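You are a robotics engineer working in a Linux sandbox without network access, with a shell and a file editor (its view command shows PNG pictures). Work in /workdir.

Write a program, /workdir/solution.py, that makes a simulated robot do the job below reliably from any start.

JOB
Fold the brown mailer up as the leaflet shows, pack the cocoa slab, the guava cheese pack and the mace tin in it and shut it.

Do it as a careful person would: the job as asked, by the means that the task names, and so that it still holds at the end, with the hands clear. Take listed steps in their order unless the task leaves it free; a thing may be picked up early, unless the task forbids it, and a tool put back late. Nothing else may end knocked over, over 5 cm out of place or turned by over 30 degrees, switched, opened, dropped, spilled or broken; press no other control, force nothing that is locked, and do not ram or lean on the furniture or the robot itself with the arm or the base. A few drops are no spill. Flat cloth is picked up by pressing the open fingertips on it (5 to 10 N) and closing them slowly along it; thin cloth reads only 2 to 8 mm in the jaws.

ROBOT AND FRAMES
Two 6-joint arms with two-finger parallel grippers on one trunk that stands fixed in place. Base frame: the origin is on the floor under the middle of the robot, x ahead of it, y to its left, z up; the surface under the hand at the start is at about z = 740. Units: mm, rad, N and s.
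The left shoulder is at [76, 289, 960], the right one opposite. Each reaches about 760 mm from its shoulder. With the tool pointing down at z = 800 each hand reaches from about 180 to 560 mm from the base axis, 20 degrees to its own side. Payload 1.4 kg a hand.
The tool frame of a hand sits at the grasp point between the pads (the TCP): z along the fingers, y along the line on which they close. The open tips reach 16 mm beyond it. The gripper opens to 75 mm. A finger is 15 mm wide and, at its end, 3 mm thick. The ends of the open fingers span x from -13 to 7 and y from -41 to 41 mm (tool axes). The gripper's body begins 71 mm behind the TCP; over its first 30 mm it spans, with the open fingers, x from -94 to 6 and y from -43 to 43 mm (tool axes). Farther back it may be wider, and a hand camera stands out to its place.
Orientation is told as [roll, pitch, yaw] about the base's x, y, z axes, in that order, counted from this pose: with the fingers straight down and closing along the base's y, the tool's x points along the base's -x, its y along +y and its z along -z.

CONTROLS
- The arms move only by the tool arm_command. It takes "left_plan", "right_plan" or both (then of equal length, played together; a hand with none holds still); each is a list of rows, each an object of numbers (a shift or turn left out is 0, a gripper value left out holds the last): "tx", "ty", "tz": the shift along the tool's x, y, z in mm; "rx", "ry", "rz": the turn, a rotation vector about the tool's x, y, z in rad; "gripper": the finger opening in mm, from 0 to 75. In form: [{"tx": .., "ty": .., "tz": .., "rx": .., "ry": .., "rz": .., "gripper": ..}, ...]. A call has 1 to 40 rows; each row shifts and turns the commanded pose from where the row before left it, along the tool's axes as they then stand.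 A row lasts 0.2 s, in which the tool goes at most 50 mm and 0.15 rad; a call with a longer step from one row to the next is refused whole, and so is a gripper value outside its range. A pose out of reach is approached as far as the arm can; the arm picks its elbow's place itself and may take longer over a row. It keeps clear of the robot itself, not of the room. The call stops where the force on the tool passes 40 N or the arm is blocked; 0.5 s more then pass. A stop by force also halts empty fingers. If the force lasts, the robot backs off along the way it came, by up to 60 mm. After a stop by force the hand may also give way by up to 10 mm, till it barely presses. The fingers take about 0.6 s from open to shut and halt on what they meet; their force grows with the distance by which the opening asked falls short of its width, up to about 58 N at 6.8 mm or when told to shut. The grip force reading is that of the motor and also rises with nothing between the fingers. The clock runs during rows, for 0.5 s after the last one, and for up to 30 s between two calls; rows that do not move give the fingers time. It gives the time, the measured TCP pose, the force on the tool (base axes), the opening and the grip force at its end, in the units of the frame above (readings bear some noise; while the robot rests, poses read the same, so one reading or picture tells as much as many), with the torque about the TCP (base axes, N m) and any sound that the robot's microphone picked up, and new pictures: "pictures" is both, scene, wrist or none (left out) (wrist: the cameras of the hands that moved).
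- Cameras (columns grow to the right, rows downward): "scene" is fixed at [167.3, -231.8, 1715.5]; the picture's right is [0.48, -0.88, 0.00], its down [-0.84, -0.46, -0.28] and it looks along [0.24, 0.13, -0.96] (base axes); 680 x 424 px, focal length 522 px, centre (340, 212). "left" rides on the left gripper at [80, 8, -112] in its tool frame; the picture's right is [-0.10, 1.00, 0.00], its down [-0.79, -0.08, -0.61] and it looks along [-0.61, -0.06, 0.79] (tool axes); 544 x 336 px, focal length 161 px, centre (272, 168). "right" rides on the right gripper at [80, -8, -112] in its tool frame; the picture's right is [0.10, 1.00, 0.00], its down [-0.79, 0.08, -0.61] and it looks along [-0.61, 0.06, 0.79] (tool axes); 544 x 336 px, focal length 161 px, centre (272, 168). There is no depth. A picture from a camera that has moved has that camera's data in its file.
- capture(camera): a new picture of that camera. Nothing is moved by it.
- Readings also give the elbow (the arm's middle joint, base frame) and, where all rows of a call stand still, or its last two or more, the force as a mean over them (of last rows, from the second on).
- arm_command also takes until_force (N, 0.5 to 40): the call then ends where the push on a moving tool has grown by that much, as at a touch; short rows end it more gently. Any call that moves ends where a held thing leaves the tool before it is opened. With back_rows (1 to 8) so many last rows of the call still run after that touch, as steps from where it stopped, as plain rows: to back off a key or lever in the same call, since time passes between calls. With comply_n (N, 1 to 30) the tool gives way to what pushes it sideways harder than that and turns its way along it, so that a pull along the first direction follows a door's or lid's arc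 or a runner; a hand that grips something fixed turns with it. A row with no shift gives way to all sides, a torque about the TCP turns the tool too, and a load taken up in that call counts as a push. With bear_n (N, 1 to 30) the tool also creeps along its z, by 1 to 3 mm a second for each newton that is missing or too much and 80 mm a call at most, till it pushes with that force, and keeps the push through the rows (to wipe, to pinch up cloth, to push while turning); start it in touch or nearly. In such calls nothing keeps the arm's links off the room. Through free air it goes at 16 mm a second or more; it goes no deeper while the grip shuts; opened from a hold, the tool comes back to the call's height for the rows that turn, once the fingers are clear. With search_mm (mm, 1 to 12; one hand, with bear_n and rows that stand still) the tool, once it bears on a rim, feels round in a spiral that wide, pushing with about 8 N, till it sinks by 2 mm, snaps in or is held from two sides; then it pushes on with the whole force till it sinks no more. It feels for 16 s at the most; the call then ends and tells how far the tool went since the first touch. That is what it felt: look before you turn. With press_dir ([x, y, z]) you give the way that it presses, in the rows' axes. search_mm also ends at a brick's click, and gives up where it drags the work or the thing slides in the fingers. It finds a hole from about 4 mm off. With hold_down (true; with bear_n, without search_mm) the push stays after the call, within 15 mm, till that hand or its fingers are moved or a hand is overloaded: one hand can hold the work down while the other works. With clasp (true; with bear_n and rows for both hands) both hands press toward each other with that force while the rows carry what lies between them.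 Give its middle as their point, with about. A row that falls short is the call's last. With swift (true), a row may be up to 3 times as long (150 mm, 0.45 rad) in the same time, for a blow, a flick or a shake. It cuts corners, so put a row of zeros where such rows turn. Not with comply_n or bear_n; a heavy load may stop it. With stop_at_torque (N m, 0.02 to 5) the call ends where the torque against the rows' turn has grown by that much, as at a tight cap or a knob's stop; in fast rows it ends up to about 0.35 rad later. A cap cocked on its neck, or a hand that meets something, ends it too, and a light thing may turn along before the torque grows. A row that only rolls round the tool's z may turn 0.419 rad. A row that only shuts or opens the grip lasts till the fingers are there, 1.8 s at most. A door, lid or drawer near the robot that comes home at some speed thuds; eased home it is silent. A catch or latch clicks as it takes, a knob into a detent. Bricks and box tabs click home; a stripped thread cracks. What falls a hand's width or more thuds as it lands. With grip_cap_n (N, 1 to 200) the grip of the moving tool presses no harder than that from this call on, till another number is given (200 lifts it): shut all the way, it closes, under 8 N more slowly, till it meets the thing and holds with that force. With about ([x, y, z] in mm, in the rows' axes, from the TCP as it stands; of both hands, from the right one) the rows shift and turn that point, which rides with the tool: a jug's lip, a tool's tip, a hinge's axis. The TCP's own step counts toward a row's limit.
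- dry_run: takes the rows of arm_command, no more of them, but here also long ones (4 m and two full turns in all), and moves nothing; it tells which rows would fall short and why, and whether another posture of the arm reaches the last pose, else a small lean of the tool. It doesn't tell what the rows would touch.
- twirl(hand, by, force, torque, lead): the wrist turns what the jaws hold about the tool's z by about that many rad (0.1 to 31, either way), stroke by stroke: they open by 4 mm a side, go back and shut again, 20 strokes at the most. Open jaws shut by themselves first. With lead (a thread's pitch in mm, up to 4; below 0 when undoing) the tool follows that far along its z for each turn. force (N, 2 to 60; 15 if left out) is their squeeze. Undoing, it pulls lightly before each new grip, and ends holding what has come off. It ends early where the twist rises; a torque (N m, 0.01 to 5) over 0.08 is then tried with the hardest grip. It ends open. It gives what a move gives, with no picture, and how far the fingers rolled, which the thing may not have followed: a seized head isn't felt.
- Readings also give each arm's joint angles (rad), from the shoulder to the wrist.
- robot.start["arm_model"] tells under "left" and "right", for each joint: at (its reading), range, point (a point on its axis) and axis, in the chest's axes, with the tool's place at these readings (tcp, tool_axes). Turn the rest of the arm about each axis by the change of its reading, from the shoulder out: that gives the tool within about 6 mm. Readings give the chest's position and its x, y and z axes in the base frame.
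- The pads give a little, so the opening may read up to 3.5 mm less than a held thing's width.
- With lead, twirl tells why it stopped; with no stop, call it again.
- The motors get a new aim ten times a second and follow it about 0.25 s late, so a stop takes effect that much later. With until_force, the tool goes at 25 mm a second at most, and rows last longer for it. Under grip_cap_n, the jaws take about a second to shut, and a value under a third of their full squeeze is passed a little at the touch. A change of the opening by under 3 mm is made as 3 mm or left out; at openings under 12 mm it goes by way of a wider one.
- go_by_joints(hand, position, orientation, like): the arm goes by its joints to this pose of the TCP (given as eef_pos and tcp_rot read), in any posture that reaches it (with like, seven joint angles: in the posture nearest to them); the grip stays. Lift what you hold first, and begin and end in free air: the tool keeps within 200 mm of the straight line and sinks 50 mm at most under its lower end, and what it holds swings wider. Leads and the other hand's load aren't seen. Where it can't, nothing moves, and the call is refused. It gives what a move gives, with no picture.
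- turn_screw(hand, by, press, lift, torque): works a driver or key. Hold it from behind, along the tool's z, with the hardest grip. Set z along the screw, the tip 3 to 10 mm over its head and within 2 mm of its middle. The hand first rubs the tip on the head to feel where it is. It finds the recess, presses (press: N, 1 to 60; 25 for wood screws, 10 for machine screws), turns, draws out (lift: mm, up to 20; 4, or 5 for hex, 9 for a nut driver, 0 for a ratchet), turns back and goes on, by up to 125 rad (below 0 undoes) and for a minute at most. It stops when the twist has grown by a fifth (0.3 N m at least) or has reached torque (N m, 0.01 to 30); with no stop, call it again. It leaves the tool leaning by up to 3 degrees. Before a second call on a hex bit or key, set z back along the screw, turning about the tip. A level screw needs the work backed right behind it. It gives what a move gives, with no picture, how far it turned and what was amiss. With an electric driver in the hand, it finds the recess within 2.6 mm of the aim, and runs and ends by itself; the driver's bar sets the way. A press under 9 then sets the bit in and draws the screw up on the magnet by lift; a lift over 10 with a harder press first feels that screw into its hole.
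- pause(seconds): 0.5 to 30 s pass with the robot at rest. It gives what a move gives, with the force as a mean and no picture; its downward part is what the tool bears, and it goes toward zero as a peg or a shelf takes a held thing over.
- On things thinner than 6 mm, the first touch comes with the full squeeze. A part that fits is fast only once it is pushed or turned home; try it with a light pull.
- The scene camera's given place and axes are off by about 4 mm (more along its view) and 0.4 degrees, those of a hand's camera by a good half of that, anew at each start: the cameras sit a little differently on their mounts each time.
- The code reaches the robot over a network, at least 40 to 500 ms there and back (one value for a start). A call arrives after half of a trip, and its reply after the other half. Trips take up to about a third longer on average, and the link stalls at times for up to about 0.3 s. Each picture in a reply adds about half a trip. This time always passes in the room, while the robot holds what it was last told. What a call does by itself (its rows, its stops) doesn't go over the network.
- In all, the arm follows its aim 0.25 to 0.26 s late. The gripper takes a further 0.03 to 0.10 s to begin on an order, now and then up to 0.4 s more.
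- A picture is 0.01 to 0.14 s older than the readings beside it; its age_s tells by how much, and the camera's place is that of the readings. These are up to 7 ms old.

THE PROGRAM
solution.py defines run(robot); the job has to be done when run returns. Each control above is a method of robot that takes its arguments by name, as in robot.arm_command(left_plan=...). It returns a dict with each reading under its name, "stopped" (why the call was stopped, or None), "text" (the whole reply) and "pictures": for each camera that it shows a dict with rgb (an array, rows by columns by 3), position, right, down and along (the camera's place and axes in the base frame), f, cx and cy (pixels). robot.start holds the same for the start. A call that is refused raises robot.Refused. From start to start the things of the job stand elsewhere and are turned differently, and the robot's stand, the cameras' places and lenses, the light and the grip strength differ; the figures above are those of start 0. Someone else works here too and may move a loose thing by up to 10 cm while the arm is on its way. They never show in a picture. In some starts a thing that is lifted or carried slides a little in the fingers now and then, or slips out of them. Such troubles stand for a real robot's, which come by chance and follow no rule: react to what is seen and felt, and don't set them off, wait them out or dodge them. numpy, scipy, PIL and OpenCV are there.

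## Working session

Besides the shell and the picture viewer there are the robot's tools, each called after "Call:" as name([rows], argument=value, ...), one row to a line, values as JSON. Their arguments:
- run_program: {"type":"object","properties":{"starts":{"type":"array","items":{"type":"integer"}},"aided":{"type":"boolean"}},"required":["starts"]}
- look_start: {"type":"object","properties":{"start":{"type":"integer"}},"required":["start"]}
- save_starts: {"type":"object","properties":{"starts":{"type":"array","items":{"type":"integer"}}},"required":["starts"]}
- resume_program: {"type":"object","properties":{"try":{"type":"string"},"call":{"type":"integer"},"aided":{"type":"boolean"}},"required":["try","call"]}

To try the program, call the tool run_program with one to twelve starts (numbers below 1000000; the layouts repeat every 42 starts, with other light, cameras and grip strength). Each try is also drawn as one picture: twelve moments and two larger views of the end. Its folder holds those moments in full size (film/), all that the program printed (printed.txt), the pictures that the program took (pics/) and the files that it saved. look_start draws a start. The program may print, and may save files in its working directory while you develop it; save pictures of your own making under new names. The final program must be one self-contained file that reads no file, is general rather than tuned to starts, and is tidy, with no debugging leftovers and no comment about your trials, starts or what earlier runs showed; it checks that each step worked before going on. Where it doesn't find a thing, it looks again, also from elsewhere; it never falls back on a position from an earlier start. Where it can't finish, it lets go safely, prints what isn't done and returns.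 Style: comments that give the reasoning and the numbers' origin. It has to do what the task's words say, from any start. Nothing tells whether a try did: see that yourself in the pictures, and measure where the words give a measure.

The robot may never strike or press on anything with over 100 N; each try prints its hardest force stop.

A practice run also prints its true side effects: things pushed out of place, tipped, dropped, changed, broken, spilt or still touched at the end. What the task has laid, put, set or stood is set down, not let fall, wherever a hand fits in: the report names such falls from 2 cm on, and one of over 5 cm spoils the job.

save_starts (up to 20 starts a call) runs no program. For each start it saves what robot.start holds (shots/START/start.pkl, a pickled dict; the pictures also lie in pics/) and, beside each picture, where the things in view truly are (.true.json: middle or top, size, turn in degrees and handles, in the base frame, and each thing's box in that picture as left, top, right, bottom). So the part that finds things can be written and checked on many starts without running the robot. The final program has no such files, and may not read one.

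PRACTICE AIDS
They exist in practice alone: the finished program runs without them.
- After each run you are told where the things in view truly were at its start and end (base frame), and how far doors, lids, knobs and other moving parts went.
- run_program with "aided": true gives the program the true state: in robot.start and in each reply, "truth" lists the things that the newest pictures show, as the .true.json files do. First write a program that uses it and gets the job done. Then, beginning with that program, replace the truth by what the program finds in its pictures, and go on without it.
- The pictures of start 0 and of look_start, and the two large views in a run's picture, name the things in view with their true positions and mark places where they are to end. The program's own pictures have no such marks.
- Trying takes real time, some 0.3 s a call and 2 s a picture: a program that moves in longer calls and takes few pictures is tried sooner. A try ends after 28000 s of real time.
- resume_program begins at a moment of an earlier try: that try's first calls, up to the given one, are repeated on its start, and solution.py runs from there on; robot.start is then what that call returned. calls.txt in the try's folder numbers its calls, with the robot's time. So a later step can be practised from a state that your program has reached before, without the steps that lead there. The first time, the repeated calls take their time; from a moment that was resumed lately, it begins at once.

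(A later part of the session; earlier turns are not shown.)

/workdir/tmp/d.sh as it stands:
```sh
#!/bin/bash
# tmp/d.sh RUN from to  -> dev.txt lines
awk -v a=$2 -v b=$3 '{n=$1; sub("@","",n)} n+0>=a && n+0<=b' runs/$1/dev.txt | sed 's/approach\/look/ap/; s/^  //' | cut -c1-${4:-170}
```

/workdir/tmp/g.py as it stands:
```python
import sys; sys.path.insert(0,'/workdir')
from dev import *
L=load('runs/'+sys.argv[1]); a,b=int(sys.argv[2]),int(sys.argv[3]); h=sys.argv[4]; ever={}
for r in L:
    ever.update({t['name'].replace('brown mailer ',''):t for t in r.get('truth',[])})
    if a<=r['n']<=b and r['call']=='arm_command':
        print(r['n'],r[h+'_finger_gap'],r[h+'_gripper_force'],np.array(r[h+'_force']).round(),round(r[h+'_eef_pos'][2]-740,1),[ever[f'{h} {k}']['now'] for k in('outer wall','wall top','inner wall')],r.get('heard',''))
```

Call:
run_program(starts=[0,1,3,6,8,12,29,39], aided=true)

```text
start 0: the program ran to its end; ended at 1038 s after 520 calls; force stops 1, the hardest at 40 N; side effects: none; picture: runs/081_start0/film.png
truly, at the start (base frame, mm): brown mailer middle [368.0, -138.0, 741.0], turned -95.0 degrees; cocoa slab middle [374.0, 203.0, 748.0], turned 108.0 degrees; brown mailer inside top [372.0, -138.0, 743.0], turned -95.0 degrees; guava cheese pack middle [599.0, 133.0, 748.0], turned -77.0 degrees; mace tin middle [545.0, -402.0, 748.0], turned 166.0 degrees; brown mailer right outer wall middle [357.0, -253.0, 741.0], turned to -0.0 degrees (shut 90.0, open 0.0); brown mailer right wall top middle [354.0, -289.0, 741.0], turned to -0.0 degrees (shut 90.0, open 0.0); brown mailer right back ear middle [441.0, -247.0, 741.0], turned to 0.0 degrees (shut 90.0, open 0.0); brown mailer left inner wall middle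 [384.0, 48.0, 741.0], turned to -0.0 degrees (shut 90.0, open 0.0); brown mailer right front ear middle [276.0, -233.0, 741.0], turned to -0.0 degrees (shut 90.0, open 0.0); brown mailer left wall top middle [381.0, 13.0, 741.0], turned to -0.0 degrees (shut 90.0, open 0.0); brown mailer right inner wall middle [351.0, -324.0, 741.0], turned to -0.0 degrees (shut 90.0, open 0.0); brown mailer back wall middle [451.0, -145.0, 741.0], turned to -0.0 degrees (shut 90.0, open 0.0); brown mailer left front ear middle [295.0, -28.0, 741.0], turned to -0.0 degrees (shut 90.0, open 0.0); brown mailer left outer wall middle [378.0, -22.0, 741.0], turned to -0.0 degrees (shut 90.0, open 0.0); brown mailer front wall middle [284.0, -130.0, 741.0], turned to 0.0 degrees (shut 90.0, open 0.0)
truly, at the end (base frame, mm): brown mailer left wall top middle [367.0, 79.0, 806.0], turned to 91.1 degrees (shut 90.0, open 0.0); brown mailer right wall top middle [359.0, -81.0, 807.0], turned to 88.9 degrees (shut 90.0, open 0.0); brown mailer left outer wall middle [367.0, 82.0, 774.0], turned to 89.6 degrees (shut 90.0, open 0.0); brown mailer right outer wall middle [359.0, -85.0, 774.0], turned to 89.6 degrees (shut 90.0, open 0.0); brown mailer left inner wall middle [367.0, 75.0, 775.0], turned to 88.2 degrees (shut 90.0, open 0.0); brown mailer right inner wall middle [359.0, -77.0, 775.0], turned to 90.5 degrees (shut 90.0, open 0.0); brown mailer right lid wing middle [361.0, -71.0, 781.0], turned to 95.3 degrees (shut 90.0, open 0.0); brown mailer lid middle [363.0, -1.0, 804.0], turned to 91.5 degrees (shut 90.0, open 0.0); brown mailer front wall middle [311.0, 1.0, 774.0], turned to 89.2 degrees (shut 90.0, open 0.0); brown mailer back wall middle [414.0, -4.0, 774.0], turned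 to 91.1 degrees (shut 90.0, open 0.0)
truly, parts that move: brown mailer right outer wall turns from 90 (shut) to 0 (open) degrees: -0 at the start, -0 to 90.4 on the way, 89.6 at the end; brown mailer right wall top turns from 90 (shut) to 0 (open) degrees: -0 at the start, -0 to 98.3 on the way, 88.9 at the end; brown mailer right back ear turns from 90 (shut) to 0 (open) degrees: 0 at the start, -43.5 to 162.2 on the way, 89.4 at the end; brown mailer left inner wall turns from 90 (shut) to 0 (open) degrees: -0 at the start, -0 to 110.3 on the way, 88.2 at the end; brown mailer right front ear turns from 90 (shut) to 0 (open) degrees: -0 at the start, -68.6 to 142.2 on the way, 89.4 at the end; brown mailer left wall top turns from 90 (shut) to 0 (open) degrees: -0 at the start, -0.1 to 98.8 on the way, 91.1 at the end; brown mailer right inner wall turns from 90 (shut) to 0 (open) degrees: -0 at the start, -0 to 112.1 on the way, 90.5 at the end; brown mailer back wall turns from 90 (shut) to 0 (open) degrees: -0 at the start, -0.1 to 152.1 on the way, 91.1 at the end
   131 insist/prise_front STOP row 2 (right hand):  at 40 N (the
   131 MISHAP stopped in row 2 (right hand): the force
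0@0[] 1@46[0,1,1] 2@66[3] 3@123[7] 4@212[2] 5@248[1] 6@257[1,1,1,1] 7@311[1,1,1] 8@360[1] 9@374[1] 10@388[2] 11@407[1] 12@424[1] 13@441[1,1] DONE n=520 1038s real 1514s

start 1: the program ran to its end; ended at 1271 s after 519 calls; force stops 0; side effects: none; picture: runs/081_start1/film.png
truly, at the start (base frame, mm): brown mailer middle [451.0, -135.0, 741.0], turned -67.0 degrees; cocoa slab middle [532.0, 126.0, 748.0], turned 18.0 degrees; brown mailer inside top [455.0, -133.0, 743.0], turned -67.0 degrees; guava cheese pack middle [312.0, 153.0, 748.0], turned -74.0 degrees; mace tin middle [382.0, -506.0, 748.0], turned -3.0 degrees; brown mailer front wall middle [374.0, -167.0, 741.0], turned to 0.0 degrees (shut 90.0, open 0.0); brown mailer right front ear middle [415.0, -261.0, 741.0], turned to -0.0 degrees (shut 90.0, open 0.0); brown mailer left front ear middle [336.0, -72.0, 741.0], turned to -0.0 degrees (shut 90.0, open 0.0); brown mailer right outer wall middle [496.0, -242.0, 741.0], turned to -0.0 degrees (shut 90.0, open 0.0); brown mailer right wall top middle [510.0, -275.0, 741.0], turned to -0.0 degrees (shut 90.0, open 0.0); brown mailer right inner wall middle [523.0, -307.0, 741.0], turned to -0.0 degrees (shut 90.0, open 0.0); brown mailer left outer wall middle [407.0, -28.0, 741.0], turned to -0.0 degrees (shut 90.0, open 0.0); brown mailer back wall middle [529.0, -102.0, 741.0], turned to -0.0 degrees (shut 90.0, open 0.0); brown mailer right back ear middle [567.0, -198.0, 741.0], turned to 0.0 degrees (shut 90.0, open 0.0); brown mailer left wall top middle [393.0, 5.0, 741.0], turned to -0.0 degrees (shut 90.0, open 0.0); brown mailer left inner wall middle [380.0, 38.0, 741.0], turned to -0.0 degrees (shut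 90.0, open 0.0)
truly, at the end (base frame, mm): brown mailer middle [415.0, 6.0, 741.0], turned -86.0 degrees; brown mailer inside top [419.0, 6.0, 743.0], turned -86.0 degrees; guava cheese pack middle [414.0, 9.0, 767.0], turned -86.0 degrees; mace tin middle [412.0, 5.0, 783.0], turned 95.0 degrees; brown mailer right lid wing middle [426.0, -63.0, 840.0], turned to 97.5 degrees (shut 90.0, open 0.0); brown mailer right wall top middle [420.0, -74.0, 807.0], turned to 90.0 degrees (shut 90.0, open 0.0); brown mailer left lid wing middle [417.0, 75.0, 840.0], turned to 97.1 degrees (shut 90.0, open 0.0); brown mailer right outer wall middle [421.0, -78.0, 774.0], turned to 89.6 degrees (shut 90.0, open 0.0); brown mailer right inner wall middle [420.0, -71.0, 775.0], turned to 89.4 degrees (shut 90.0, open 0.0); brown mailer tuck flap middle [391.0, 4.0, 892.0], turned to 68.7 degrees (shut 90.0, open 0.0); brown mailer left wall top middle [410.0, 86.0, 807.0], turned to 87.4 degrees (shut 90.0, open 0.0); brown mailer lid middle [442.0, 7.0, 851.0], turned to 26.3 degrees (shut 90.0, open 0.0); brown mailer left outer wall middle [410.0, 89.0, 774.0], turned to 89.6 degrees (shut 90.0, open 0.0); brown mailer left inner wall middle [410.0, 82.0, 775.0], turned to 91.9 degrees (shut 90.0, open 0.0); brown mailer front wall middle [364.0, 2.0, 774.0], turned to 89.6 degrees (shut 90.0, open 0.0); brown mailer back wall middle [466.0, 9.0, 774.0], turned to 91.1 degrees (shut 90.0, open 0.0)
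truly, parts that move: brown mailer front wall turns from 90 (shut) to 0 (open) degrees: 0 at the start, 0 to 155.4 on the way, 89.6 at the end; brown mailer right front ear turns from 90 (shut) to 0 (open) degrees: -0 at the start, -59.9 to 142.7 on the way, 89.4 at the end; brown mailer left front ear turns from 90 (shut) to 0 (open) degrees: -0 at the start, -59.9 to 139.8 on the way, 89.4 at the end; brown mailer right outer wall turns from 90 (shut) to 0 (open) degrees: -0 at the start, -0 to 90.4 on the way, 89.6 at the end; brown mailer right wall top turns from 90 (shut) to 0 (open) degrees: -0 at the start, -0 to 98.7 on the way, 90 at the end; brown mailer right inner wall turns from 90 (shut) to 0 (open) degrees: -0 at the start, -0 to 109.7 on the way, 89.4 at the end; brown mailer left outer wall turns from 90 (shut) to 0 (open) degrees: -0 at the start, -0 to 90.4 on the way, 89.6 at the end; brown mailer back wall turns from 90 (shut) to 0 (open) degrees: -0 at the start, -0 to 148.2 on the way, 91.1 at the end
   499 insist/tuck/follow STOP row 1 (right hand): the held thing left the tool; the commanded pose is
   499 MISHAP stopped in row 1 (right hand): the held 
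0@0[] 1@46[0,2,1] 2@70[3] 3@127[5] 4@189[2] 5@224[1] 6@233[1,1,1,1] 7@310[1,1,1] 8@378[1] 9@392[1] 10@406[1] 11@420[1] 12@437[1] 13@454[1, 2] FAIL Failed the mailer is not to be seen n=519 1268s real 1816s

start 3: the program ran to its end; ended at 909 s after 413 calls; force stops 0; side effects: none; picture: runs/081_start3/film.png
truly, at the start (base frame, mm): brown mailer middle [393.0, -39.0, 741.0], turned -135.0 degrees; cocoa slab middle [492.0, 321.0, 748.0], turned 96.0 degrees; brown mailer inside top [396.0, -42.0, 743.0], turned -135.0 degrees; guava cheese pack middle [613.0, 189.0, 748.0], turned 21.0 degrees; mace tin middle [626.0, -364.0, 748.0], turned -76.0 degrees; brown mailer right outer wall middle [310.0, -120.0, 741.0], turned to -0.0 degrees (shut 90.0, open 0.0); brown mailer right wall top middle [285.0, -146.0, 741.0], turned to -0.0 degrees (shut 90.0, open 0.0); brown mailer right front ear middle [262.0, -52.0, 741.0], turned to -0.0 degrees (shut 90.0, open 0.0); brown mailer right inner wall middle [260.0, -170.0, 741.0], turned to -0.0 degrees (shut 90.0, open 0.0); brown mailer right back ear middle [378.0, -170.0, 741.0], turned to 0.0 degrees (shut 90.0, open 0.0); brown mailer front wall middle [334.0, 21.0, 741.0], turned to 0.0 degrees (shut 90.0, open 0.0); brown mailer back wall middle [452.0, -99.0, 741.0], turned to -0.0 degrees (shut 90.0, open 0.0); brown mailer right lid wing middle [442.0, -224.0, 741.0], turned to 0.0 degrees (shut 90.0, open 0.0); brown mailer lid middle [510.0, -157.0, 741.0], turned to -0.0 degrees (shut 90.0, open 0.0); brown mailer left front ear middle [407.0, 92.0, 741.0], turned to -0.0 degrees (shut 90.0, open 0.0); brown mailer left outer wall middle [475.0, 43.0, 741.0], turned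 to -0.0 degrees (shut 90.0, open 0.0)
truly, at the end (base frame, mm): brown mailer middle [375.0, 3.0, 741.0], turned -90.0 degrees; cocoa slab middle [386.0, 3.0, 751.0], turned 89.0 degrees; brown mailer inside top [379.0, 3.0, 743.0], turned -90.0 degrees; guava cheese pack middle [379.0, 4.0, 767.0], turned -90.0 degrees; mace tin middle [637.0, -365.0, 748.0], turned -76.0 degrees; brown mailer left lid wing middle [429.0, 98.0, 856.0], turned to 0.5 degrees (shut 90.0, open 0.0); brown mailer left wall top middle [375.0, 83.0, 807.0], turned to 88.2 degrees (shut 90.0, open 0.0); brown mailer left outer wall middle [375.0, 86.0, 774.0], turned to 89.6 degrees (shut 90.0, open 0.0); brown mailer left inner wall middle [375.0, 79.0, 775.0], turned to 91.2 degrees (shut 90.0, open 0.0); brown mailer lid middle [429.0, 3.0, 856.0], turned to -1.4 degrees (shut 90.0, open 0.0); brown mailer tuck flap middle [432.0, 3.0, 935.0], turned to -0.5 degrees (shut 90.0, open 0.0); brown mailer front wall middle [323.0, 3.0, 774.0], turned to 89.1 degrees (shut 90.0, open 0.0); brown mailer right lid wing middle [428.0, -93.0, 856.0], turned to 0.1 degrees (shut 90.0, open 0.0); brown mailer back wall middle [427.0, 3.0, 774.0], turned to 89.3 degrees (shut 90.0, open 0.0); brown mailer right wall top middle [374.0, -77.0, 807.0], turned to 89.1 degrees (shut 90.0, open 0.0); brown mailer right inner wall middle [374.0, -73.0, 775.0], turned to 90.3 degrees (shut 90.0, open 0.0)
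truly, parts that move: brown mailer right outer wall turns from 90 (shut) to 0 (open) degrees: -0 at the start, -0 to 90.4 on the way, 89.6 at the end; brown mailer right wall top turns from 90 (shut) to 0 (open) degrees: -0 at the start, -0 to 99 on the way, 89.1 at the end; brown mailer right front ear turns from 90 (shut) to 0 (open) degrees: -0 at the start, -62.4 to 141.9 on the way, 89.4 at the end; brown mailer right inner wall turns from 90 (shut) to 0 (open) degrees: -0 at the start, -0 to 111.9 on the way, 90.3 at the end; brown mailer right back ear turns from 90 (shut) to 0 (open) degrees: 0 at the start, -45.9 to 166.8 on the way, 89.5 at the end; brown mailer front wall turns from 90 (shut) to 0 (open) degrees: 0 at the start, 0 to 156.2 on the way, 89.1 at the end; brown mailer back wall turns from 90 (shut) to 0 (open) degrees: -0 at the start, -0 to 152.7 on the way, 89.3 at the end; brown mailer right lid wing turns from 90 (shut) to 0 (open) degrees: 0 at the start, 0 to 0.5 on the way, 0.1 at the end
0@0[] 1@46[1,1,1] 2@71[4] 3@137[3] 4@178[2] 5@213[1] 6@222[1,1,1,1] 7@271[1,1,1] 8@315[1] 9@329[1] 10@343[7] FAIL Failed the mace tin could not be packed n=413 908s real 1222s

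start 6: the program ran to its end; ended at 846 s after 428 calls; force stops 0; side effects: spice mailer front is still touched; picture: runs/081_start6/film.png
truly, at the start (base frame, mm): brown mailer middle [296.0, -125.0, 741.0], turned 134.0 degrees; cocoa slab middle [415.0, 99.0, 748.0], turned 129.0 degrees; brown mailer inside top [293.0, -128.0, 743.0], turned 134.0 degrees; guava cheese pack middle [338.0, 227.0, 748.0], turned 12.0 degrees; mace tin middle [273.0, -498.0, 748.0], turned -145.0 degrees; brown mailer right front ear middle [285.0, 6.0, 741.0], turned to -0.0 degrees (shut 90.0, open 0.0); brown mailer left back ear middle [307.0, -257.0, 741.0], turned to 0.0 degrees (shut 90.0, open 0.0); brown mailer left outer wall middle [376.0, -209.0, 741.0], turned to -0.0 degrees (shut 90.0, open 0.0); brown mailer left wall top middle [401.0, -235.0, 741.0], turned to -0.0 degrees (shut 90.0, open 0.0); brown mailer right outer wall middle [216.0, -41.0, 741.0], turned to -0.0 degrees (shut 90.0, open 0.0); brown mailer right wall top middle [191.0, -16.0, 741.0], turned to -0.0 degrees (shut 90.0, open 0.0); brown mailer back wall middle [235.0, -184.0, 741.0], turned to -0.0 degrees (shut 90.0, open 0.0); brown mailer right inner wall middle [167.0, 10.0, 741.0], turned to -0.0 degrees (shut 90.0, open 0.0); brown mailer left inner wall middle [425.0, -260.0, 741.0], turned to -0.0 degrees (shut 90.0, open 0.0); brown mailer front wall middle [356.0, -68.0, 741.0], turned to 0.0 degrees (shut 90.0, open 0.0); brown mailer left lid wing middle [242.0, -309.0, 741.0], turned to 0.0 degrees (shut 90.0, open 0.0)
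truly, at the end (base frame, mm): brown mailer middle [391.0, 9.0, 751.0], turned -89.0 degrees; cocoa slab middle [457.0, 393.0, 748.0], turned -167.0 degrees; brown mailer inside top [395.0, 9.0, 753.0], turned -89.0 degrees; guava cheese pack middle [356.0, 355.0, 748.0], turned 11.0 degrees; mace tin middle [273.0, -498.0, 748.0], turned -145.0 degrees; brown mailer right front ear middle [330.0, -95.0, 770.0], turned to -29.0 degrees (shut 90.0, open 0.0); brown mailer front wall middle [339.0, 4.0, 783.0], turned to 88.8 degrees (shut 90.0, open 0.0); brown mailer right outer wall middle [394.0, -106.0, 742.0], turned to 6.5 degrees (shut 90.0, open 0.0); brown mailer left wall top middle [388.0, 126.0, 819.0], turned to 38.3 degrees (shut 90.0, open 0.0); brown mailer right wall top middle [395.0, -142.0, 742.0], turned to 1.0 degrees (shut 90.0, open 0.0); brown mailer back wall middle [445.0, 7.0, 784.0], turned to 85.7 degrees (shut 90.0, open 0.0); brown mailer right back ear middle [456.0, -93.0, 770.0], turned to -24.2 degrees (shut 90.0, open 0.0); brown mailer left inner wall middle [388.0, 94.0, 830.0], turned to 69.9 degrees (shut 90.0, open 0.0); brown mailer left lid wing middle [448.0, 93.0, 876.0], turned to 0.5 degrees (shut 90.0, open 0.0); brown mailer right lid wing middle [453.0, -97.0, 854.0], turned to 0.1 degrees (shut 90.0, open 0.0); brown mailer lid middle [450.0, -2.0, 865.0], turned to 0.4 degrees (shut 90.0, open 0.0)
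truly, parts that move: brown mailer right front ear turns from 90 (shut) to 0 (open) degrees: -0 at the start, -64.2 to 0.1 on the way, -29 at the end; brown mailer left back ear turns from 90 (shut) to 0 (open) degrees: 0 at the start, -46.8 to 166.8 on the way, 88.9 at the end; brown mailer left outer wall turns from 90 (shut) to 0 (open) degrees: -0 at the start, -0 to 90.5 on the way, 51.9 at the end; brown mailer left wall top turns from 90 (shut) to 0 (open) degrees: -0 at the start, -0 to 72.3 on the way, 38.3 at the end; brown mailer right outer wall turns from 90 (shut) to 0 (open) degrees: -0 at the start, -0 to 7.4 on the way, 6.5 at the end; brown mailer right wall top turns from 90 (shut) to 0 (open) degrees: -0 at the start, -0 to 1.2 on the way, 1 at the end; brown mailer back wall turns from 90 (shut) to 0 (open) degrees: -0 at the start, -0 to 152.9 on the way, 85.7 at the end; brown mailer right inner wall turns from 90 (shut) to 0 (open) degrees: -0 at the start, -0 to 1.3 on the way, 1.1 at the end
0@0[] 1@92[0,1,1] 2@112[8] 3@215[2] 4@244[2] 5@281[1] 6@290[1, 1, 1, 2] FAIL Failed the mailer is not to be seen n=428 844s real 1416s

start 8: the program ran to its end; ended at 2096 s after 1030 calls; force stops 0; side effects: none; picture: runs/081_start8/film.png
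truly, at the start (base frame, mm): brown mailer middle [307.0, 55.0, 741.0], turned -107.0 degrees; cocoa slab middle [229.0, 371.0, 748.0], turned -114.0 degrees; brown mailer inside top [311.0, 53.0, 743.0], turned -107.0 degrees; guava cheese pack middle [324.0, 327.0, 748.0], turned 153.0 degrees; mace tin middle [404.0, -181.0, 748.0], turned 87.0 degrees; brown mailer right outer wall middle [273.0, -56.0, 741.0], turned to -0.0 degrees (shut 90.0, open 0.0); brown mailer right front ear middle [198.0, -19.0, 741.0], turned to -0.0 degrees (shut 90.0, open 0.0); brown mailer front wall middle [227.0, 79.0, 741.0], turned to 0.0 degrees (shut 90.0, open 0.0); brown mailer right wall top middle [263.0, -91.0, 741.0], turned to -0.0 degrees (shut 90.0, open 0.0); brown mailer right back ear middle [356.0, -68.0, 741.0], turned to 0.0 degrees (shut 90.0, open 0.0); brown mailer back wall middle [388.0, 30.0, 741.0], turned to -0.0 degrees (shut 90.0, open 0.0); brown mailer right inner wall middle [252.0, -124.0, 741.0], turned to -0.0 degrees (shut 90.0, open 0.0); brown mailer left front ear middle [258.0, 177.0, 741.0], turned to -0.0 degrees (shut 90.0, open 0.0); brown mailer left outer wall middle [341.0, 165.0, 741.0], turned to -0.0 degrees (shut 90.0, open 0.0); brown mailer left inner wall middle [362.0, 233.0, 741.0], turned to -0.0 degrees (shut 90.0, open 0.0); brown mailer left wall top middle [352.0, 200.0, 741.0], turned to -0.0 degrees (shut 90.0, open 0.0)
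truly, at the end (base frame, mm): brown mailer left wall top middle [397.0, 78.0, 807.0], turned to 86.6 degrees (shut 90.0, open 0.0); brown mailer right wall top middle [391.0, -82.0, 807.0], turned to 88.2 degrees (shut 90.0, open 0.0); brown mailer left outer wall middle [397.0, 82.0, 774.0], turned to 89.6 degrees (shut 90.0, open 0.0); brown mailer right outer wall middle [391.0, -85.0, 774.0], turned to 89.6 degrees (shut 90.0, open 0.0); brown mailer left inner wall middle [397.0, 75.0, 775.0], turned to 92.7 degrees (shut 90.0, open 0.0); brown mailer right inner wall middle [391.0, -78.0, 775.0], turned to 91.2 degrees (shut 90.0, open 0.0); brown mailer left lid wing middle [398.0, 68.0, 781.0], turned to 95.4 degrees (shut 90.0, open 0.0); brown mailer lid middle [394.0, -2.0, 804.0], turned to 91.5 degrees (shut 90.0, open 0.0); brown mailer front wall middle [342.0, 0.0, 774.0], turned to 89.2 degrees (shut 90.0, open 0.0); leaflet middle [727.0, 146.0, 873.0], turned -82.0 degrees
truly, parts that move: brown mailer right outer wall turns from 90 (shut) to 0 (open) degrees: -0 at the start, -0 to 90.4 on the way, 89.6 at the end; brown mailer right front ear turns from 90 (shut) to 0 (open) degrees: -0 at the start, -59.2 to 137.9 on the way, 89.4 at the end; brown mailer front wall turns from 90 (shut) to 0 (open) degrees: 0 at the start, 0 to 155.2 on the way, 89.2 at the end; brown mailer right wall top turns from 90 (shut) to 0 (open) degrees: -0 at the start, -0 to 98 on the way, 88.2 at the end; brown mailer right back ear turns from 90 (shut) to 0 (open) degrees: 0 at the start, -45.6 to 160.5 on the way, 89.4 at the end; brown mailer back wall turns from 90 (shut) to 0 (open) degrees: -0 at the start, -0.1 to 152.6 on the way, 91.1 at the end; brown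 mailer right inner wall turns from 90 (shut) to 0 (open) degrees: -0 at the start, -0 to 110.4 on the way, 91.2 at the end; brown mailer left front ear turns from 90 (shut) to 0 (open) degrees: -0 at the start, -59.2 to 142.9 on the way, 89.4 at the end
   1 survey/travel CLIP left  row 5: would meet the other arm; short by 18.0 mm and 0.0 rad)
   2 survey/travel/settle CLIP left  row 1: would meet the other arm; short by 6.0 mm and 0.0 rad)
0@0[] 1@47[1,1,1] 2@78[2] 3@126[5] 4@190[2] 5@226[1] 6@236[1,1,1,6] 7@653[1,1,5] 8@875[1] 9@889[1] 10@905[1] 11@919[1] 12@937[1] 13@954[1,1] DONE n=1030 2095s real 3516s

start 12: the program ran to its end; ended at 1243 s after 526 calls; force stops 0; side effects: none; picture: runs/081_start12/film.png
truly, at the start (base frame, mm): brown mailer middle [495.0, 35.0, 741.0], turned 74.0 degrees; cocoa slab middle [373.0, 252.0, 748.0], turned -39.0 degrees; brown mailer inside top [491.0, 37.0, 743.0], turned 74.0 degrees; guava cheese pack middle [574.0, 335.0, 748.0], turned -129.0 degrees; mace tin middle [329.0, -132.0, 748.0], turned 113.0 degrees; brown mailer right lid wing middle [363.0, 174.0, 741.0], turned to 0.0 degrees (shut 90.0, open 0.0); brown mailer left back ear middle [387.0, -40.0, 741.0], turned to 0.0 degrees (shut 90.0, open 0.0); brown mailer left lid wing middle [309.0, -10.0, 741.0], turned to 0.0 degrees (shut 90.0, open 0.0); brown mailer left wall top middle [452.0, -110.0, 741.0], turned to -0.0 degrees (shut 90.0, open 0.0); brown mailer left inner wall middle [442.0, -144.0, 741.0], turned to -0.0 degrees (shut 90.0, open 0.0); brown mailer left outer wall middle [462.0, -76.0, 741.0], turned to -0.0 degrees (shut 90.0, open 0.0); brown mailer right back ear middle [445.0, 157.0, 741.0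], turned to 0.0 degrees (shut 90.0, open 0.0); brown mailer tuck flap middle [260.0, 104.0, 741.0], turned to -0.0 degrees (shut 90.0, open 0.0); brown mailer lid middle [335.0, 82.0, 741.0], turned to -0.0 degrees (shut 90.0, open 0.0); brown mailer back wall middle [414.0, 59.0, 741.0], turned to -0.0 degrees (shut 90.0, open 0.0); brown mailer left front ear middle [545.0, -86.0, 741.0], turned to -0.0 degrees (shut 90.0, open 0.0)
truly, at the end (base frame, mm): brown mailer right wall top middle [411.0, -77.0, 807.0], turned to 87.8 degrees (shut 90.0, open 0.0); brown mailer left wall top middle [411.0, 84.0, 807.0], turned to 85.8 degrees (shut 90.0, open 0.0); brown mailer right outer wall middle [411.0, -80.0, 774.0], turned to 89.6 degrees (shut 90.0, open 0.0); brown mailer left outer wall middle [411.0, 87.0, 774.0], turned to 89.6 degrees (shut 90.0, open 0.0); brown mailer right inner wall middle [411.0, -73.0, 775.0], turned to 91.5 degrees (shut 90.0, open 0.0); brown mailer left inner wall middle [411.0, 80.0, 775.0], turned to 93.6 degrees (shut 90.0, open 0.0); brown mailer lid middle [411.0, 3.0, 804.0], turned to 91.5 degrees (shut 90.0, open 0.0); brown mailer front wall middle [359.0, 3.0, 774.0], turned to 89.2 degrees (shut 90.0, open 0.0)
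truly, parts that move: brown mailer right lid wing turns from 90 (shut) to 0 (open) degrees: 0 at the start, 0 to 172 on the way, 96.9 at the end; brown mailer left back ear turns from 90 (shut) to 0 (open) degrees: 0 at the start, -33.1 to 157 on the way, 89.4 at the end; brown mailer left lid wing turns from 90 (shut) to 0 (open) degrees: 0 at the start, 0 to 172 on the way, 96.9 at the end; brown mailer left wall top turns from 90 (shut) to 0 (open) degrees: -0 at the start, -0 to 98.5 on the way, 85.8 at the end; brown mailer left inner wall turns from 90 (shut) to 0 (open) degrees: -0 at the start, -0 to 112.5 on the way, 93.6 at the end; brown mailer left outer wall turns from 90 (shut) to 0 (open) degrees: -0 at the start, -0 to 90.4 on the way, 89.6 at the end; brown mailer right back ear turns from 90 (shut) to 0 (open) degrees: 0 at the start, -33.1 to 162.1 on the way, 89.4 at the end; brown mailer tuck flap turns from 90 (shut) to 0 (open) degrees: -0 at the start, -0.3 to 115.4 on the way, 88.1 at the end
   216 stand_by/travel/settle CLIP right row 2: joint 4 at its end 
0@0[] 1@46[0,1,1] 2@66[9] 3@177[4] 4@231[2] 5@268[1] 6@277[1,1,1,1] 7@328[1,1,1] 8@373[1] 9@387[1] 10@401[1] 11@415[1] 12@433[1] 13@450[1,1] DONE n=526 1241s real 1714s

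start 29: the program ran to its end; ended at 847 s after 332 calls; force stops 0; side effects: none; picture: runs/081_start29/film.png
truly, at the start (base frame, mm): brown mailer middle [369.0, -175.0, 741.0], turned -32.0 degrees; cocoa slab middle [345.0, 351.0, 748.0], turned 69.0 degrees; brown mailer inside top [371.0, -172.0, 743.0], turned -32.0 degrees; guava cheese pack middle [394.0, 158.0, 748.0], turned -59.0 degrees; mace tin middle [324.0, -364.0, 748.0], turned 143.0 degrees; brown mailer front wall middle [325.0, -246.0, 741.0], turned to 0.0 degrees (shut 90.0, open 0.0); brown mailer left front ear middle [238.0, -191.0, 741.0], turned to -0.0 degrees (shut 90.0, open 0.0); brown mailer left outer wall middle [271.0, -114.0, 741.0], turned to -0.0 degrees (shut 90.0, open 0.0); brown mailer back wall middle [414.0, -104.0, 741.0], turned to -0.0 degrees (shut 90.0, open 0.0); brown mailer right front ear middle [412.0, -300.0, 741.0], turned to -0.0 degrees (shut 90.0, open 0.0); brown mailer right outer wall middle [467.0, -237.0, 741.0], turned to -0.0 degrees (shut 90.0, open 0.0); brown mailer left wall top middle [240.0, -95.0, 741.0], turned to -0.0 degrees (shut 90.0, open 0.0); brown mailer left back ear middle [326.0, -51.0, 741.0], turned to 0.0 degrees (shut 90.0, open 0.0); brown mailer right back ear middle [500.0, -160.0, 741.0], turned to 0.0 degrees (shut 90.0, open 0.0); brown mailer right wall top middle [498.0, -256.0, 741.0], turned to -0.0 degrees (shut 90.0, open 0.0); brown mailer left inner wall middle [210.0, -76.0, 741.0], turned to -0.0 degrees (shut 90.0, open 0.0)
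truly, at the end (base frame, mm): brown mailer middle [343.0, -7.0, 741.0], turned -107.0 degrees; cocoa slab middle [345.0, 351.0, 748.0], turned 69.0 degrees; brown mailer inside top [346.0, -8.0, 743.0], turned -107.0 degrees; guava cheese pack middle [458.0, 360.0, 748.0], turned 12.0 degrees; mace tin middle [359.0, -392.0, 748.0], turned 162.0 degrees; brown mailer left front ear middle [294.0, 115.0, 750.0], turned to 0.0 degrees (shut 90.0, open 0.0); brown mailer left wall top middle [386.0, 139.0, 742.0], turned to 0.1 degrees (shut 90.0, open 0.0); brown mailer left outer wall middle [376.0, 105.0, 742.0], turned to 0.0 degrees (shut 90.0, open 0.0); brown mailer left inner wall middle [396.0, 172.0, 742.0], turned to -0.0 degrees (shut 90.0, open 0.0); brown mailer right inner wall middle [289.0, -185.0, 742.0], turned to -0.0 degrees (shut 90.0, open 0.0); brown mailer right wall top middle [299.0, -152.0, 742.0], turned to 0.1 degrees (shut 90.0, open 0.0); brown mailer front wall middle [264.0, 17.0, 750.0], turned to 15.9 degrees (shut 90.0, open 0.0); brown mailer right outer wall middle [309.0, -118.0, 742.0], turned to 0.0 degrees (shut 90.0, open 0.0); brown mailer right front ear middle [235.0, -81.0, 750.0], turned to 0.0 degrees (shut 90.0, open 0.0); brown mailer left back ear middle [451.0, 68.0, 742.0], turned to 0.0 degrees (shut 90.0, open 0.0); brown mailer right back ear middle [392.0, -128.0, 742.0], turned to 0.0 degrees (shut 90.0, open 0.0)
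truly, parts that move: brown mailer front wall turns from 90 (shut) to 0 (open) degrees: 0 at the start, 0 to 36.9 on the way, 15.9 at the end; brown mailer left front ear turns from 90 (shut) to 0 (open) degrees: -0 at the start, -0 to -0 on the way, 0 at the end; brown mailer left outer wall turns from 90 (shut) to 0 (open) degrees: -0 at the start, -0 to -0 on the way, 0 at the end; brown mailer back wall turns from 90 (shut) to 0 (open) degrees: -0 at the start, -0 to -0 on the way, 0 at the end; brown mailer right front ear turns from 90 (shut) to 0 (open) degrees: -0 at the start, -0 to 0.1 on the way, 0 at the end; brown mailer right outer wall turns from 90 (shut) to 0 (open) degrees: -0 at the start, -0 to 0.1 on the way, 0 at the end; brown mailer left wall top turns from 90 (shut) to 0 (open) degrees: -0 at the start, -0 to 0.1 on the way, 0.1 at the end; brown mailer left back ear turns from 90 (shut) to 0 (open) degrees: 0 at the start, 0 to 0 on the way, 0 at the end
   147 insist/prise_front CLIP left  row 7: would meet the robot's body; short by 6.0 mm and 0.017 rad)
   161 insist/prise_front CLIP left  row 8: would meet the robot's body; short by 7.0 mm and 0.017 rad)
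   176 insist/push_front CLIP left  row 2: would meet the robot's body; short by 6.0 mm and 0.0 rad)
   192 insist/push_front CLIP left  row 2: would meet the robot's body; short by 6.0 mm and 0.0 rad)
   208 insist/push_front CLIP left  row 2: would meet the robot's body; short by 6.0 mm and 0.0 rad)
   224 insist/push_front CLIP left  row 2: would meet the robot's body; short by 6.0 mm and 0.0 rad)
   240 insist/push_front CLIP left  row 2: would meet the robot's body; short by 7.0 mm and 0.0 rad)
   256 insist/push_front CLIP left  row 2: would meet the robot's body; short by 7.0 mm and 0.0 rad)
   272 insist/push_front CLIP left  row 2: would meet the robot's body; short by 7.0 mm and 0.0 rad)
   288 insist/push_front CLIP left  row 2: would meet the robot's body; short by 6.0 mm and 0.0 rad)
   304 insist/push_front CLIP left  row 2: would meet the robot's body; short by 4.0 mm and 0.0 rad)
   320 insist/push_front CLIP left  row 2: would meet the robot's body; short by 7.0 mm and 0.0 rad)
0@0[] 1@46[1,0,1] 2@66[5] 3@141[12] FAIL Failed the front wall would not stand n=332 846s real 948s

start 39: the program ran to its end; ended at 1100 s after 491 calls; force stops 0; side effects: none; picture: runs/081_start39/film.png
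truly, at the start (base frame, mm): brown mailer middle [384.0, -102.0, 741.0], turned 91.0 degrees; cocoa slab middle [400.0, 170.0, 748.0], turned -119.0 degrees; brown mailer inside top [380.0, -102.0, 743.0], turned 91.0 degrees; guava cheese pack middle [523.0, 63.0, 748.0], turned -173.0 degrees; mace tin middle [407.0, -417.0, 748.0], turned -161.0 degrees; brown mailer left back ear middle [304.0, -207.0, 741.0], turned to 0.0 degrees (shut 90.0, open 0.0); brown mailer right back ear middle [299.0, -2.0, 741.0], turned to 0.0 degrees (shut 90.0, open 0.0); brown mailer left outer wall middle [387.0, -218.0, 741.0], turned to -0.0 degrees (shut 90.0, open 0.0); brown mailer left wall top middle [388.0, -254.0, 741.0], turned to -0.0 degrees (shut 90.0, open 0.0); brown mailer right lid wing middle [216.0, -10.0, 741.0], turned to 0.0 degrees (shut 90.0, open 0.0); brown mailer left inner wall middle [389.0, -289.0, 741.0], turned to -0.0 degrees (shut 90.0, open 0.0); brown mailer left lid wing middle [220.0, -202.0, 741.0], turned to 0.0 degrees (shut 90.0, open 0.0); brown mailer right wall top middle [380.0, 50.0, 741.0], turned to -0.0 degrees (shut 90.0, open 0.0); brown mailer right outer wall middle [381.0, 14.0, 741.0], turned to -0.0 degrees (shut 90.0, open 0.0); brown mailer right inner wall middle [379.0, 85.0, 741.0], turned to -0.0 degrees (shut 90.0, open 0.0); brown mailer back wall middle [300.0, -104.0, 741.0], turned to -0.0 degrees (shut 90.0, open 0.0)
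truly, at the end (base frame, mm): brown mailer middle [403.0, -2.0, 741.0], turned -89.0 degrees; brown mailer inside top [407.0, -2.0, 743.0], turned -89.0 degrees; guava cheese pack middle [405.0, 1.0, 767.0], turned 90.0 degrees; mace tin middle [406.0, -4.0, 783.0], turned -89.0 degrees; brown mailer right lid wing middle [410.0, -71.0, 839.0], turned to 96.9 degrees (shut 90.0, open 0.0); brown mailer right wall top middle [405.0, -82.0, 807.0], turned to 88.6 degrees (shut 90.0, open 0.0); brown mailer right outer wall middle [405.0, -85.0, 774.0], turned to 89.6 degrees (shut 90.0, open 0.0); brown mailer left lid wing middle [407.0, 68.0, 839.0], turned to 95.9 degrees (shut 90.0, open 0.0); brown mailer right inner wall middle [405.0, -78.0, 775.0], turned to 90.8 degrees (shut 90.0, open 0.0); brown mailer tuck flap middle [377.0, -3.0, 890.0], turned to 68.7 degrees (shut 90.0, open 0.0); brown mailer left wall top middle [401.0, 78.0, 807.0], turned to 87.0 degrees (shut 90.0, open 0.0); brown mailer lid middle [429.0, -1.0, 850.0], turned to 27.7 degrees (shut 90.0, open 0.0); brown mailer left outer wall middle [401.0, 82.0, 774.0], turned to 89.6 degrees (shut 90.0, open 0.0); brown mailer left inner wall middle [401.0, 74.0, 775.0], turned to 92.3 degrees (shut 90.0, open 0.0); brown mailer front wall middle [352.0, -3.0, 774.0], turned to 89.8 degrees (shut 90.0, open 0.0); brown mailer back wall middle [454.0, -1.0, 774.0], turned to 91.2 degrees (shut 90.0, open 0.0)
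truly, parts that move: brown mailer left back ear turns from 90 (shut) to 0 (open) degrees: 0 at the start, -35.3 to 155.8 on the way, 89.5 at the end; brown mailer right back ear turns from 90 (shut) to 0 (open) degrees: 0 at the start, -35.3 to 172 on the way, 89.5 at the end; brown mailer left outer wall turns from 90 (shut) to 0 (open) degrees: -0 at the start, -0 to 90.4 on the way, 89.6 at the end; brown mailer left wall top turns from 90 (shut) to 0 (open) degrees: -0 at the start, -0 to 98.5 on the way, 87 at the end; brown mailer right lid wing turns from 90 (shut) to 0 (open) degrees: 0 at the start, 0 to 172 on the way, 96.9 at the end; brown mailer left inner wall turns from 90 (shut) to 0 (open) degrees: -0 at the start, -0 to 110 on the way, 92.3 at the end; brown mailer left lid wing turns from 90 (shut) to 0 (open) degrees: 0 at the start, 0 to 172 on the way, 95.9 at the end; brown mailer right wall top turns from 90 (shut) to 0 (open) degrees: -0 at the start, -0 to 98.2 on the way, 88.6 at the end
   477 insist/tuck/follow STOP row 1 (right hand): the held thing left the tool; the commanded pose is
   477 MISHAP stopped in row 1 (right hand): the held 
0@0[] 1@46[0,1,1] 2@66[10] 3@186[2] 4@214[2] 5@249[1] 6@258[1,1,1,1] 7@312[1,1,1] 8@356[1] 9@370[1] 10@384[1] 11@398[1] 12@415[1] 13@432[1, 2] FAIL Failed the mailer is not to be seen n=491 1098s real 1616s
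```

```bash
cd /workdir; tmp/d.sh 081_start1 485 520 150 | cut -c1-140; echo; tmp/d.sh 081_start39 468 480 140
```

```text
485 1218s insist/tuck/follow flap=111 r[ 15  -7 141]g45.1
486 see l insist/tuck ok 1 0.97/76 [-18  -2   1] lid:20/17 flap:106/111
487 1221s insist/tuck/follow flap=115 guava=(416,10,767,-85,0) mace =(414,6,783,96,0) r[ 15 -13 130]g43.3
488 see l insist/tuck ok 1 0.99/77 [-17  -2   1] lid:20/17 flap:109/115
490 see l insist/tuck ok 1 0.99/74 [-17  -2   1] lid:21/18 flap:108/115
491 1225s insist/tuck/follow lid=22 cocoa=(423,9,751,-85,0) r[ 15 -18 125]g43.9
492 see l insist/tuck ok 1 0.96/74 [-17  -3   1] lid:25/22 flap:107/115
493 1227s insist/tuck/follow lid=26 r[ 14 -22 119]g44.3
494 see l insist/tuck ok 1 0.99/72 [-17  -3   1] lid:29/26 flap:111/115
495 1230s insist/tuck/follow lid=34 r[ 14 -27 111]g44.3
496 see l insist/tuck ok 1 0.99/69 [-17  -3   1] lid:37/34 flap:112/115
497 1232s insist/tuck/follow lid=47 r[ 14 -34  96]g44.1
498 see l insist/tuck ok 1 0.94/64 [-17  -3   0] lid:50/47 flap:113/115
499 1234s insist/tuck/follow lid=52 STOP row 1 (right hand): the held thing left the tool; the commanded pose is r[ 14 -36  91]g43.9
499 MISHAP stopped in row 1 (right hand): the held thing left the tool;
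500 1237s insist/let_go lid=26 flap=69 at=(415,6,741,-86,0) cocoa=(420,8,751,-87,0) guava=(414,9,767,-86,0) mace =(412,5,783,95,0) r[ 27 -33
@501 1240s try 2: the lid would not stay shut
504 see r tuck/ap BAD 2 0.42/44 [-38  -5  19] lid:6/26 flap:40/69
506 see r tuck/ap BAD 2 0.59/59 [-17  -2   0] lid:4/26 flap:41/69
508 see r tuck/ap ok 1 0.62/45 [-17  -1   0] lid:5/26 flap:41/69
510 see r tuck/ap BAD 2 0.42/42 [-36  -4  18] lid:7/26 flap:40/69
512 see r tuck/ap BAD 2 0.59/60 [-17  -2   0] lid:6/26 flap:41/69
514 see r tuck/ap BAD 2 0.62/44 [-17  -1   0] lid:6/26 flap:41/69
516 see r tuck/ap BAD 2 0.48/51 [-17  -3   0] lid:3/26 flap:41/69

468 see l insist/tuck ok 1 0.97/77 [1 2 1] lid:22/19 flap:108/115
470 see l insist/tuck ok 1 0.98/77 [1 3 1] lid:24/21 flap:111/115
471 1071s insist/tuck/follow lid=26 r[ 14 -23 119]g45.1
472 see l insist/tuck ok 1 0.98/74 [1 2 1] lid:29/26 flap:114/115
473 1073s insist/tuck/follow lid=36 r[ 14 -29 109]g44.8
474 see l insist/tuck ok 1 0.98/68 [1 3 1] lid:40/36 flap:114/115
475 1074s insist/tuck/follow lid=46 r[ 13 -34  98]g44.8
476 see l insist/tuck ok 1 0.90/65 [1 2 0] lid:49/46 flap:113/115
477 1077s insist/tuck/follow lid=54 flap=112 at=(406,-1,741,-88,0) STOP row 1 (right hand): the held thing left the tool; the commanded pose
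477 MISHAP stopped in row 1 (right hand): the held thing left the tool;
478 1080s insist/let_go lid=28 flap=69 at=(403,-2,741,-89,0) guava=(405,1,767,90,0) mace =(406,-4,783,-89,0) r[ 26 -36 165]g75.0
@479 1082s try 2: the lid would not stay shut
```

```bash
cd /workdir && tmp/d.sh 081_start3 343 375 140; echo; python tmp/g.py 081_start8 278 312 left | cut -d' ' -f1-3,7-| paste - -
```

```text
@343 814s STEP packing the mace tin
@343 814s try 1: the mace tin could not be packed
@352 828s try 2: the mace tin could not be packed
360 837s put_in/set_aside/slide_good mace =(630,-365,748,-76,0) r[372 259  18]g0.0
@361 841s try 3: the mace tin could not be packed
@370 854s try 4: the mace tin could not be packed

278 2.7 23.9 49.8 [0.7, 1.2, 1.2] 	279 2.7 24.1  8.] 49.8 [0.7, 1.2, 1.2] 
280 2.7 23.3  8.] 49.8 [0.7, 1.2, 1.2] 	281 2.7 23.1  7.] 49.8 [0.7, 1.2, 1.2] 
282 2.7 23.8  8.] 49.8 [0.7, 1.2, 1.2] 	283 2.7 23.6  8.] 49.8 [0.7, 1.2, 1.2] 
284 2.7 23.7  8.] 49.8 [0.7, 1.2, 1.2] 	285 2.7 23.7 49.8 [0.7, 1.2, 1.2] 
286 2.7 24.0  8.] 49.7 [0.7, 1.2, 1.2] 	287 2.7 23.8 9.] 49.7 [0.7, 1.2, 1.2] 
288 2.7 24.0 10.] 49.7 [0.6, 1.2, 1.2] 	289 2.7 24.2 10.] 49.7 [0.6, 1.2, 1.2] 
290 2.7 23.6  9.] 49.7 [0.6, 1.2, 1.2] 	291 2.7 24.2 49.7 [0.6, 1.2, 1.2] 
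292 2.7 24.1 49.7 [0.6, 1.2, 1.2] 	293 2.7 24.0 11.] 49.7 [0.6, 1.2, 1.2] 
294 2.7 23.9  8.] 49.7 [0.6, 1.2, 1.2] 	295 2.7 24.2 10.] 49.7 [0.6, 1.2, 1.2] 
296 2.7 23.7  8.] 49.7 [0.6, 1.2, 1.2] 	297 2.7 23.8 10.] 49.7 [0.6, 1.2, 1.2] 
298 2.7 23.6  9.] 49.7 [0.6, 1.2, 1.2] 	299 2.7 24.2  9.] 49.7 [0.6, 1.2, 1.2] 
300 2.7 24.1 10.] 49.7 [0.6, 1.2, 1.2] 	301 2.7 23.8  9.] 49.7 [0.6, 1.2, 1.2] 
302 2.7 24.0  8.] 49.7 [0.6, 1.2, 1.2] 	303 2.7 23.5  9.] 49.9 [0.6, 1.2, 1.2] 
304 2.7 23.3  9.] 49.9 [0.6, 1.2, 1.2] 	305 2.7 24.0  9.] 49.9 [0.6, 1.2, 1.2] 
306 2.7 24.1 49.9 [0.6, 1.2, 1.2] 	307 2.7 23.7 7.] 49.9 [0.6, 1.2, 1.2] 
308 2.7 23.4 8.] 49.9 [0.6, 1.2, 1.2] 	309 2.7 24.1  9.] 49.8 [0.6, 1.2, 1.2] 
310 2.7 23.9 9.] 49.8 [0.6, 1.2, 1.2] 	311 2.7 23.9  9.] 49.9 [0.6, 1.2, 1.2] 
312 2.7 23.4 2. 13.] 49.8 [0.6, 1.2, 1.2] 	
```

```bash
cd /workdir && sed -i "s/np.array(r\[h+'_force'\]).round(),round(r\[h+'_eef_pos'\]\[2\]-740,1),\[ever\[f'{h} {k}'\]\['now'\] for k in('outer wall','wall top','inner wall')\]/round(r[h+'_force'][2]),round(r[h+'_eef_pos'][2]-740),*[round(ever[f'{h} {k}']['now']) for k in('wall top','inner wall')]/" tmp/g.py; tmp/d.sh 081_start8 262 280 150; python tmp/g.py 081_start8 280 312 right | paste - - -; tmp/d.sh 081_start8 313 655 150 | grep -v stroke_side | grep -v squeeze_side | grep -v "roll_side" | head -20;  python tmp/g.py 081_start8 632 648 right | paste - - -
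```

```text
263 630s insist/right_back F=89 at=(383,-2,742,-91,0) r[170  81  91]g0.0
265 see r right_back/measure_back/look ok 1 0.90/148 [5 2 0] B:92/92
@265 632s try 1: a side wall would not lock
268 see r get_under/ap ok 1 0.86/124 [6 1 0] 
269 638s lock_side/roll_side/get_under B=91 o-=5 at=(381,1,761,-91,10) l[ 54 -53  53]g2.7
271 642s lock_side/roll_side/get_under o+=12 t+=7 i+=6 o-=1 at=(381,1,742,-91,0) l[ 47 -55  40]g2.7
272 647s lock_side/roll_side/sweep fe+=90 o+=90 r[ 74   4 104]g44.5
273 649s insist/lock_side/roll_side t+=40 i+=13 r[52  2 89]g44.8
274 652s insist/lock_side/roll_side t+=98 r[83  2 53]g44.8
275 654s insist/lock_side/roll_side be+=94 i+=45 r[83  8 20]g44.8
276 657s insist/lock_side/squeeze_side be+=90 t+=70 i+=110 r[83  9 19]g8.7
280 8.7 25.6 0 36 70 110 	281 12.9 0.2 -4 36 69 109 	282 8.7 36.7 -1 35 70 110 
283 13.7 0.3 -2 35 69 109 	284 8.7 26.1 1 35 70 110 	285 12.9 0.0 -1 35 70 109 
286 8.7 36.6 0 36 70 110 	287 13.7 0.0 2 33 70 109 	288 8.7 35.1 3 33 70 110 
289 12.5 0.4 -1 36 69 109 	290 8.7 37.1 0 36 70 110 	291 12.5 0.0 0 36 69 109 
292 8.7 16.3 -1 36 70 110 	293 9.1 17.3 0 36 71 109 	294 14.1 0.1 0 31 69 109 
295 8.7 38.7 1 31 70 110 	296 12.5 0.1 0 35 69 109 	297 8.7 16.5 0 35 70 110 
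298 9.1 16.2 1 35 72 109 	299 14.1 0.0 1 31 70 109 	300 8.7 38.5 3 30 70 110 
301 12.5 0.1 -1 34 69 109 	302 8.7 32.0 0 34 70 110 	303 12.5 0.0 -1 35 70 109 
304 8.7 37.0 1 35 70 110 	305 12.5 0.1 -1 35 69 109 	306 8.7 16.6 0 35 70 110 
307 9.1 17.1 0 35 71 109 	308 14.1 0.0 0 30 70 109 	309 8.4 40.8 1 29 70 110 
310 12.5 0.0 -2 35 70 109 	311 8.7 15.9 0 35 70 110 	312 9.1 16.5 2 34 71 109 
321 see r insist/lock_side/look ok 1 0.83/85 [9 3 0] fe+:79/90 o+:89/90 t+:61/75 i+:93/104
@321 736s try 2: a side wall would not lock
322 739s ap/travel t+=76 r[85  3 92]g44.5
323 see r lock_side/ap ok 1 0.82/118 [8 1 0] t+:61/76 i+:94/104
324 742s insist/lock_side i+=103 r[86  6 19]g44.5
399 see r insist/lock_side/look ok 1 0.87/92 [10  2  0] fe+:83/90 o+:89/90 t+:61/78 i+:93/101
@399 872s try 3: a side wall would not lock
401 see r lock_side/ap ok 1 0.86/121 [8 1 0] t+:59/78 i+:92/101
477 see r insist/lock_side/look ok 1 0.87/90 [9 1 1] fe+:83/90 o+:90/90 t+:62/78 i+:95/101
@477 1010s try 4: a side wall would not lock
479 see r lock_side/ap ok 1 0.81/127 [8 0 1] t+:62/78
555 see r insist/lock_side/look ok 1 0.88/91 [9 2 1] o+:90/90 t+:62/77 i+:94/102
@555 1146s try 5: a side wall would not lock
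557 see r lock_side/ap ok 1 0.85/133 [8 1 1] t+:63/77 i+:95/102
633 see r insist/lock_side/look ok 1 0.86/89 [9 2 1] o+:90/90 t+:62/78 i+:95/101
@633 1280s try 6: a side wall would not lock
635 see r lock_side/ap ok 1 0.84/133 [8 1 1] t+:63/78
650 see r lock_side/ap ok 1 0.97/88 [7 3 1] 
651 1319s insist/lock_side t+=89 i+=90 r[ 79 -11  67]g0.0
@653 1324s STEP the second side
632 0.0 41.3 0 192 78 101 	634 45.2 0.0 1 102 78 101 	636 45.2 0.0 1 29 78 101 
637 8.7 38.4 0 26 80 101 click	638 12.5 0.3 -3 35 80 100 	639 8.7 36.0 0 34 80 101 
640 12.9 0.1 -1 34 79 100 	641 8.7 34.7 0 34 80 101 	642 12.9 0.0 -1 35 79 100 
643 8.7 34.8 0 35 79 101 	644 12.9 0.2 0 34 79 100 	645 8.7 34.8 0 34 80 101 
646 12.9 0.0 -1 35 79 100 	647 8.7 34.5 -1 35 79 101 	648 25.8 0.0 -1 108 79 100 
```

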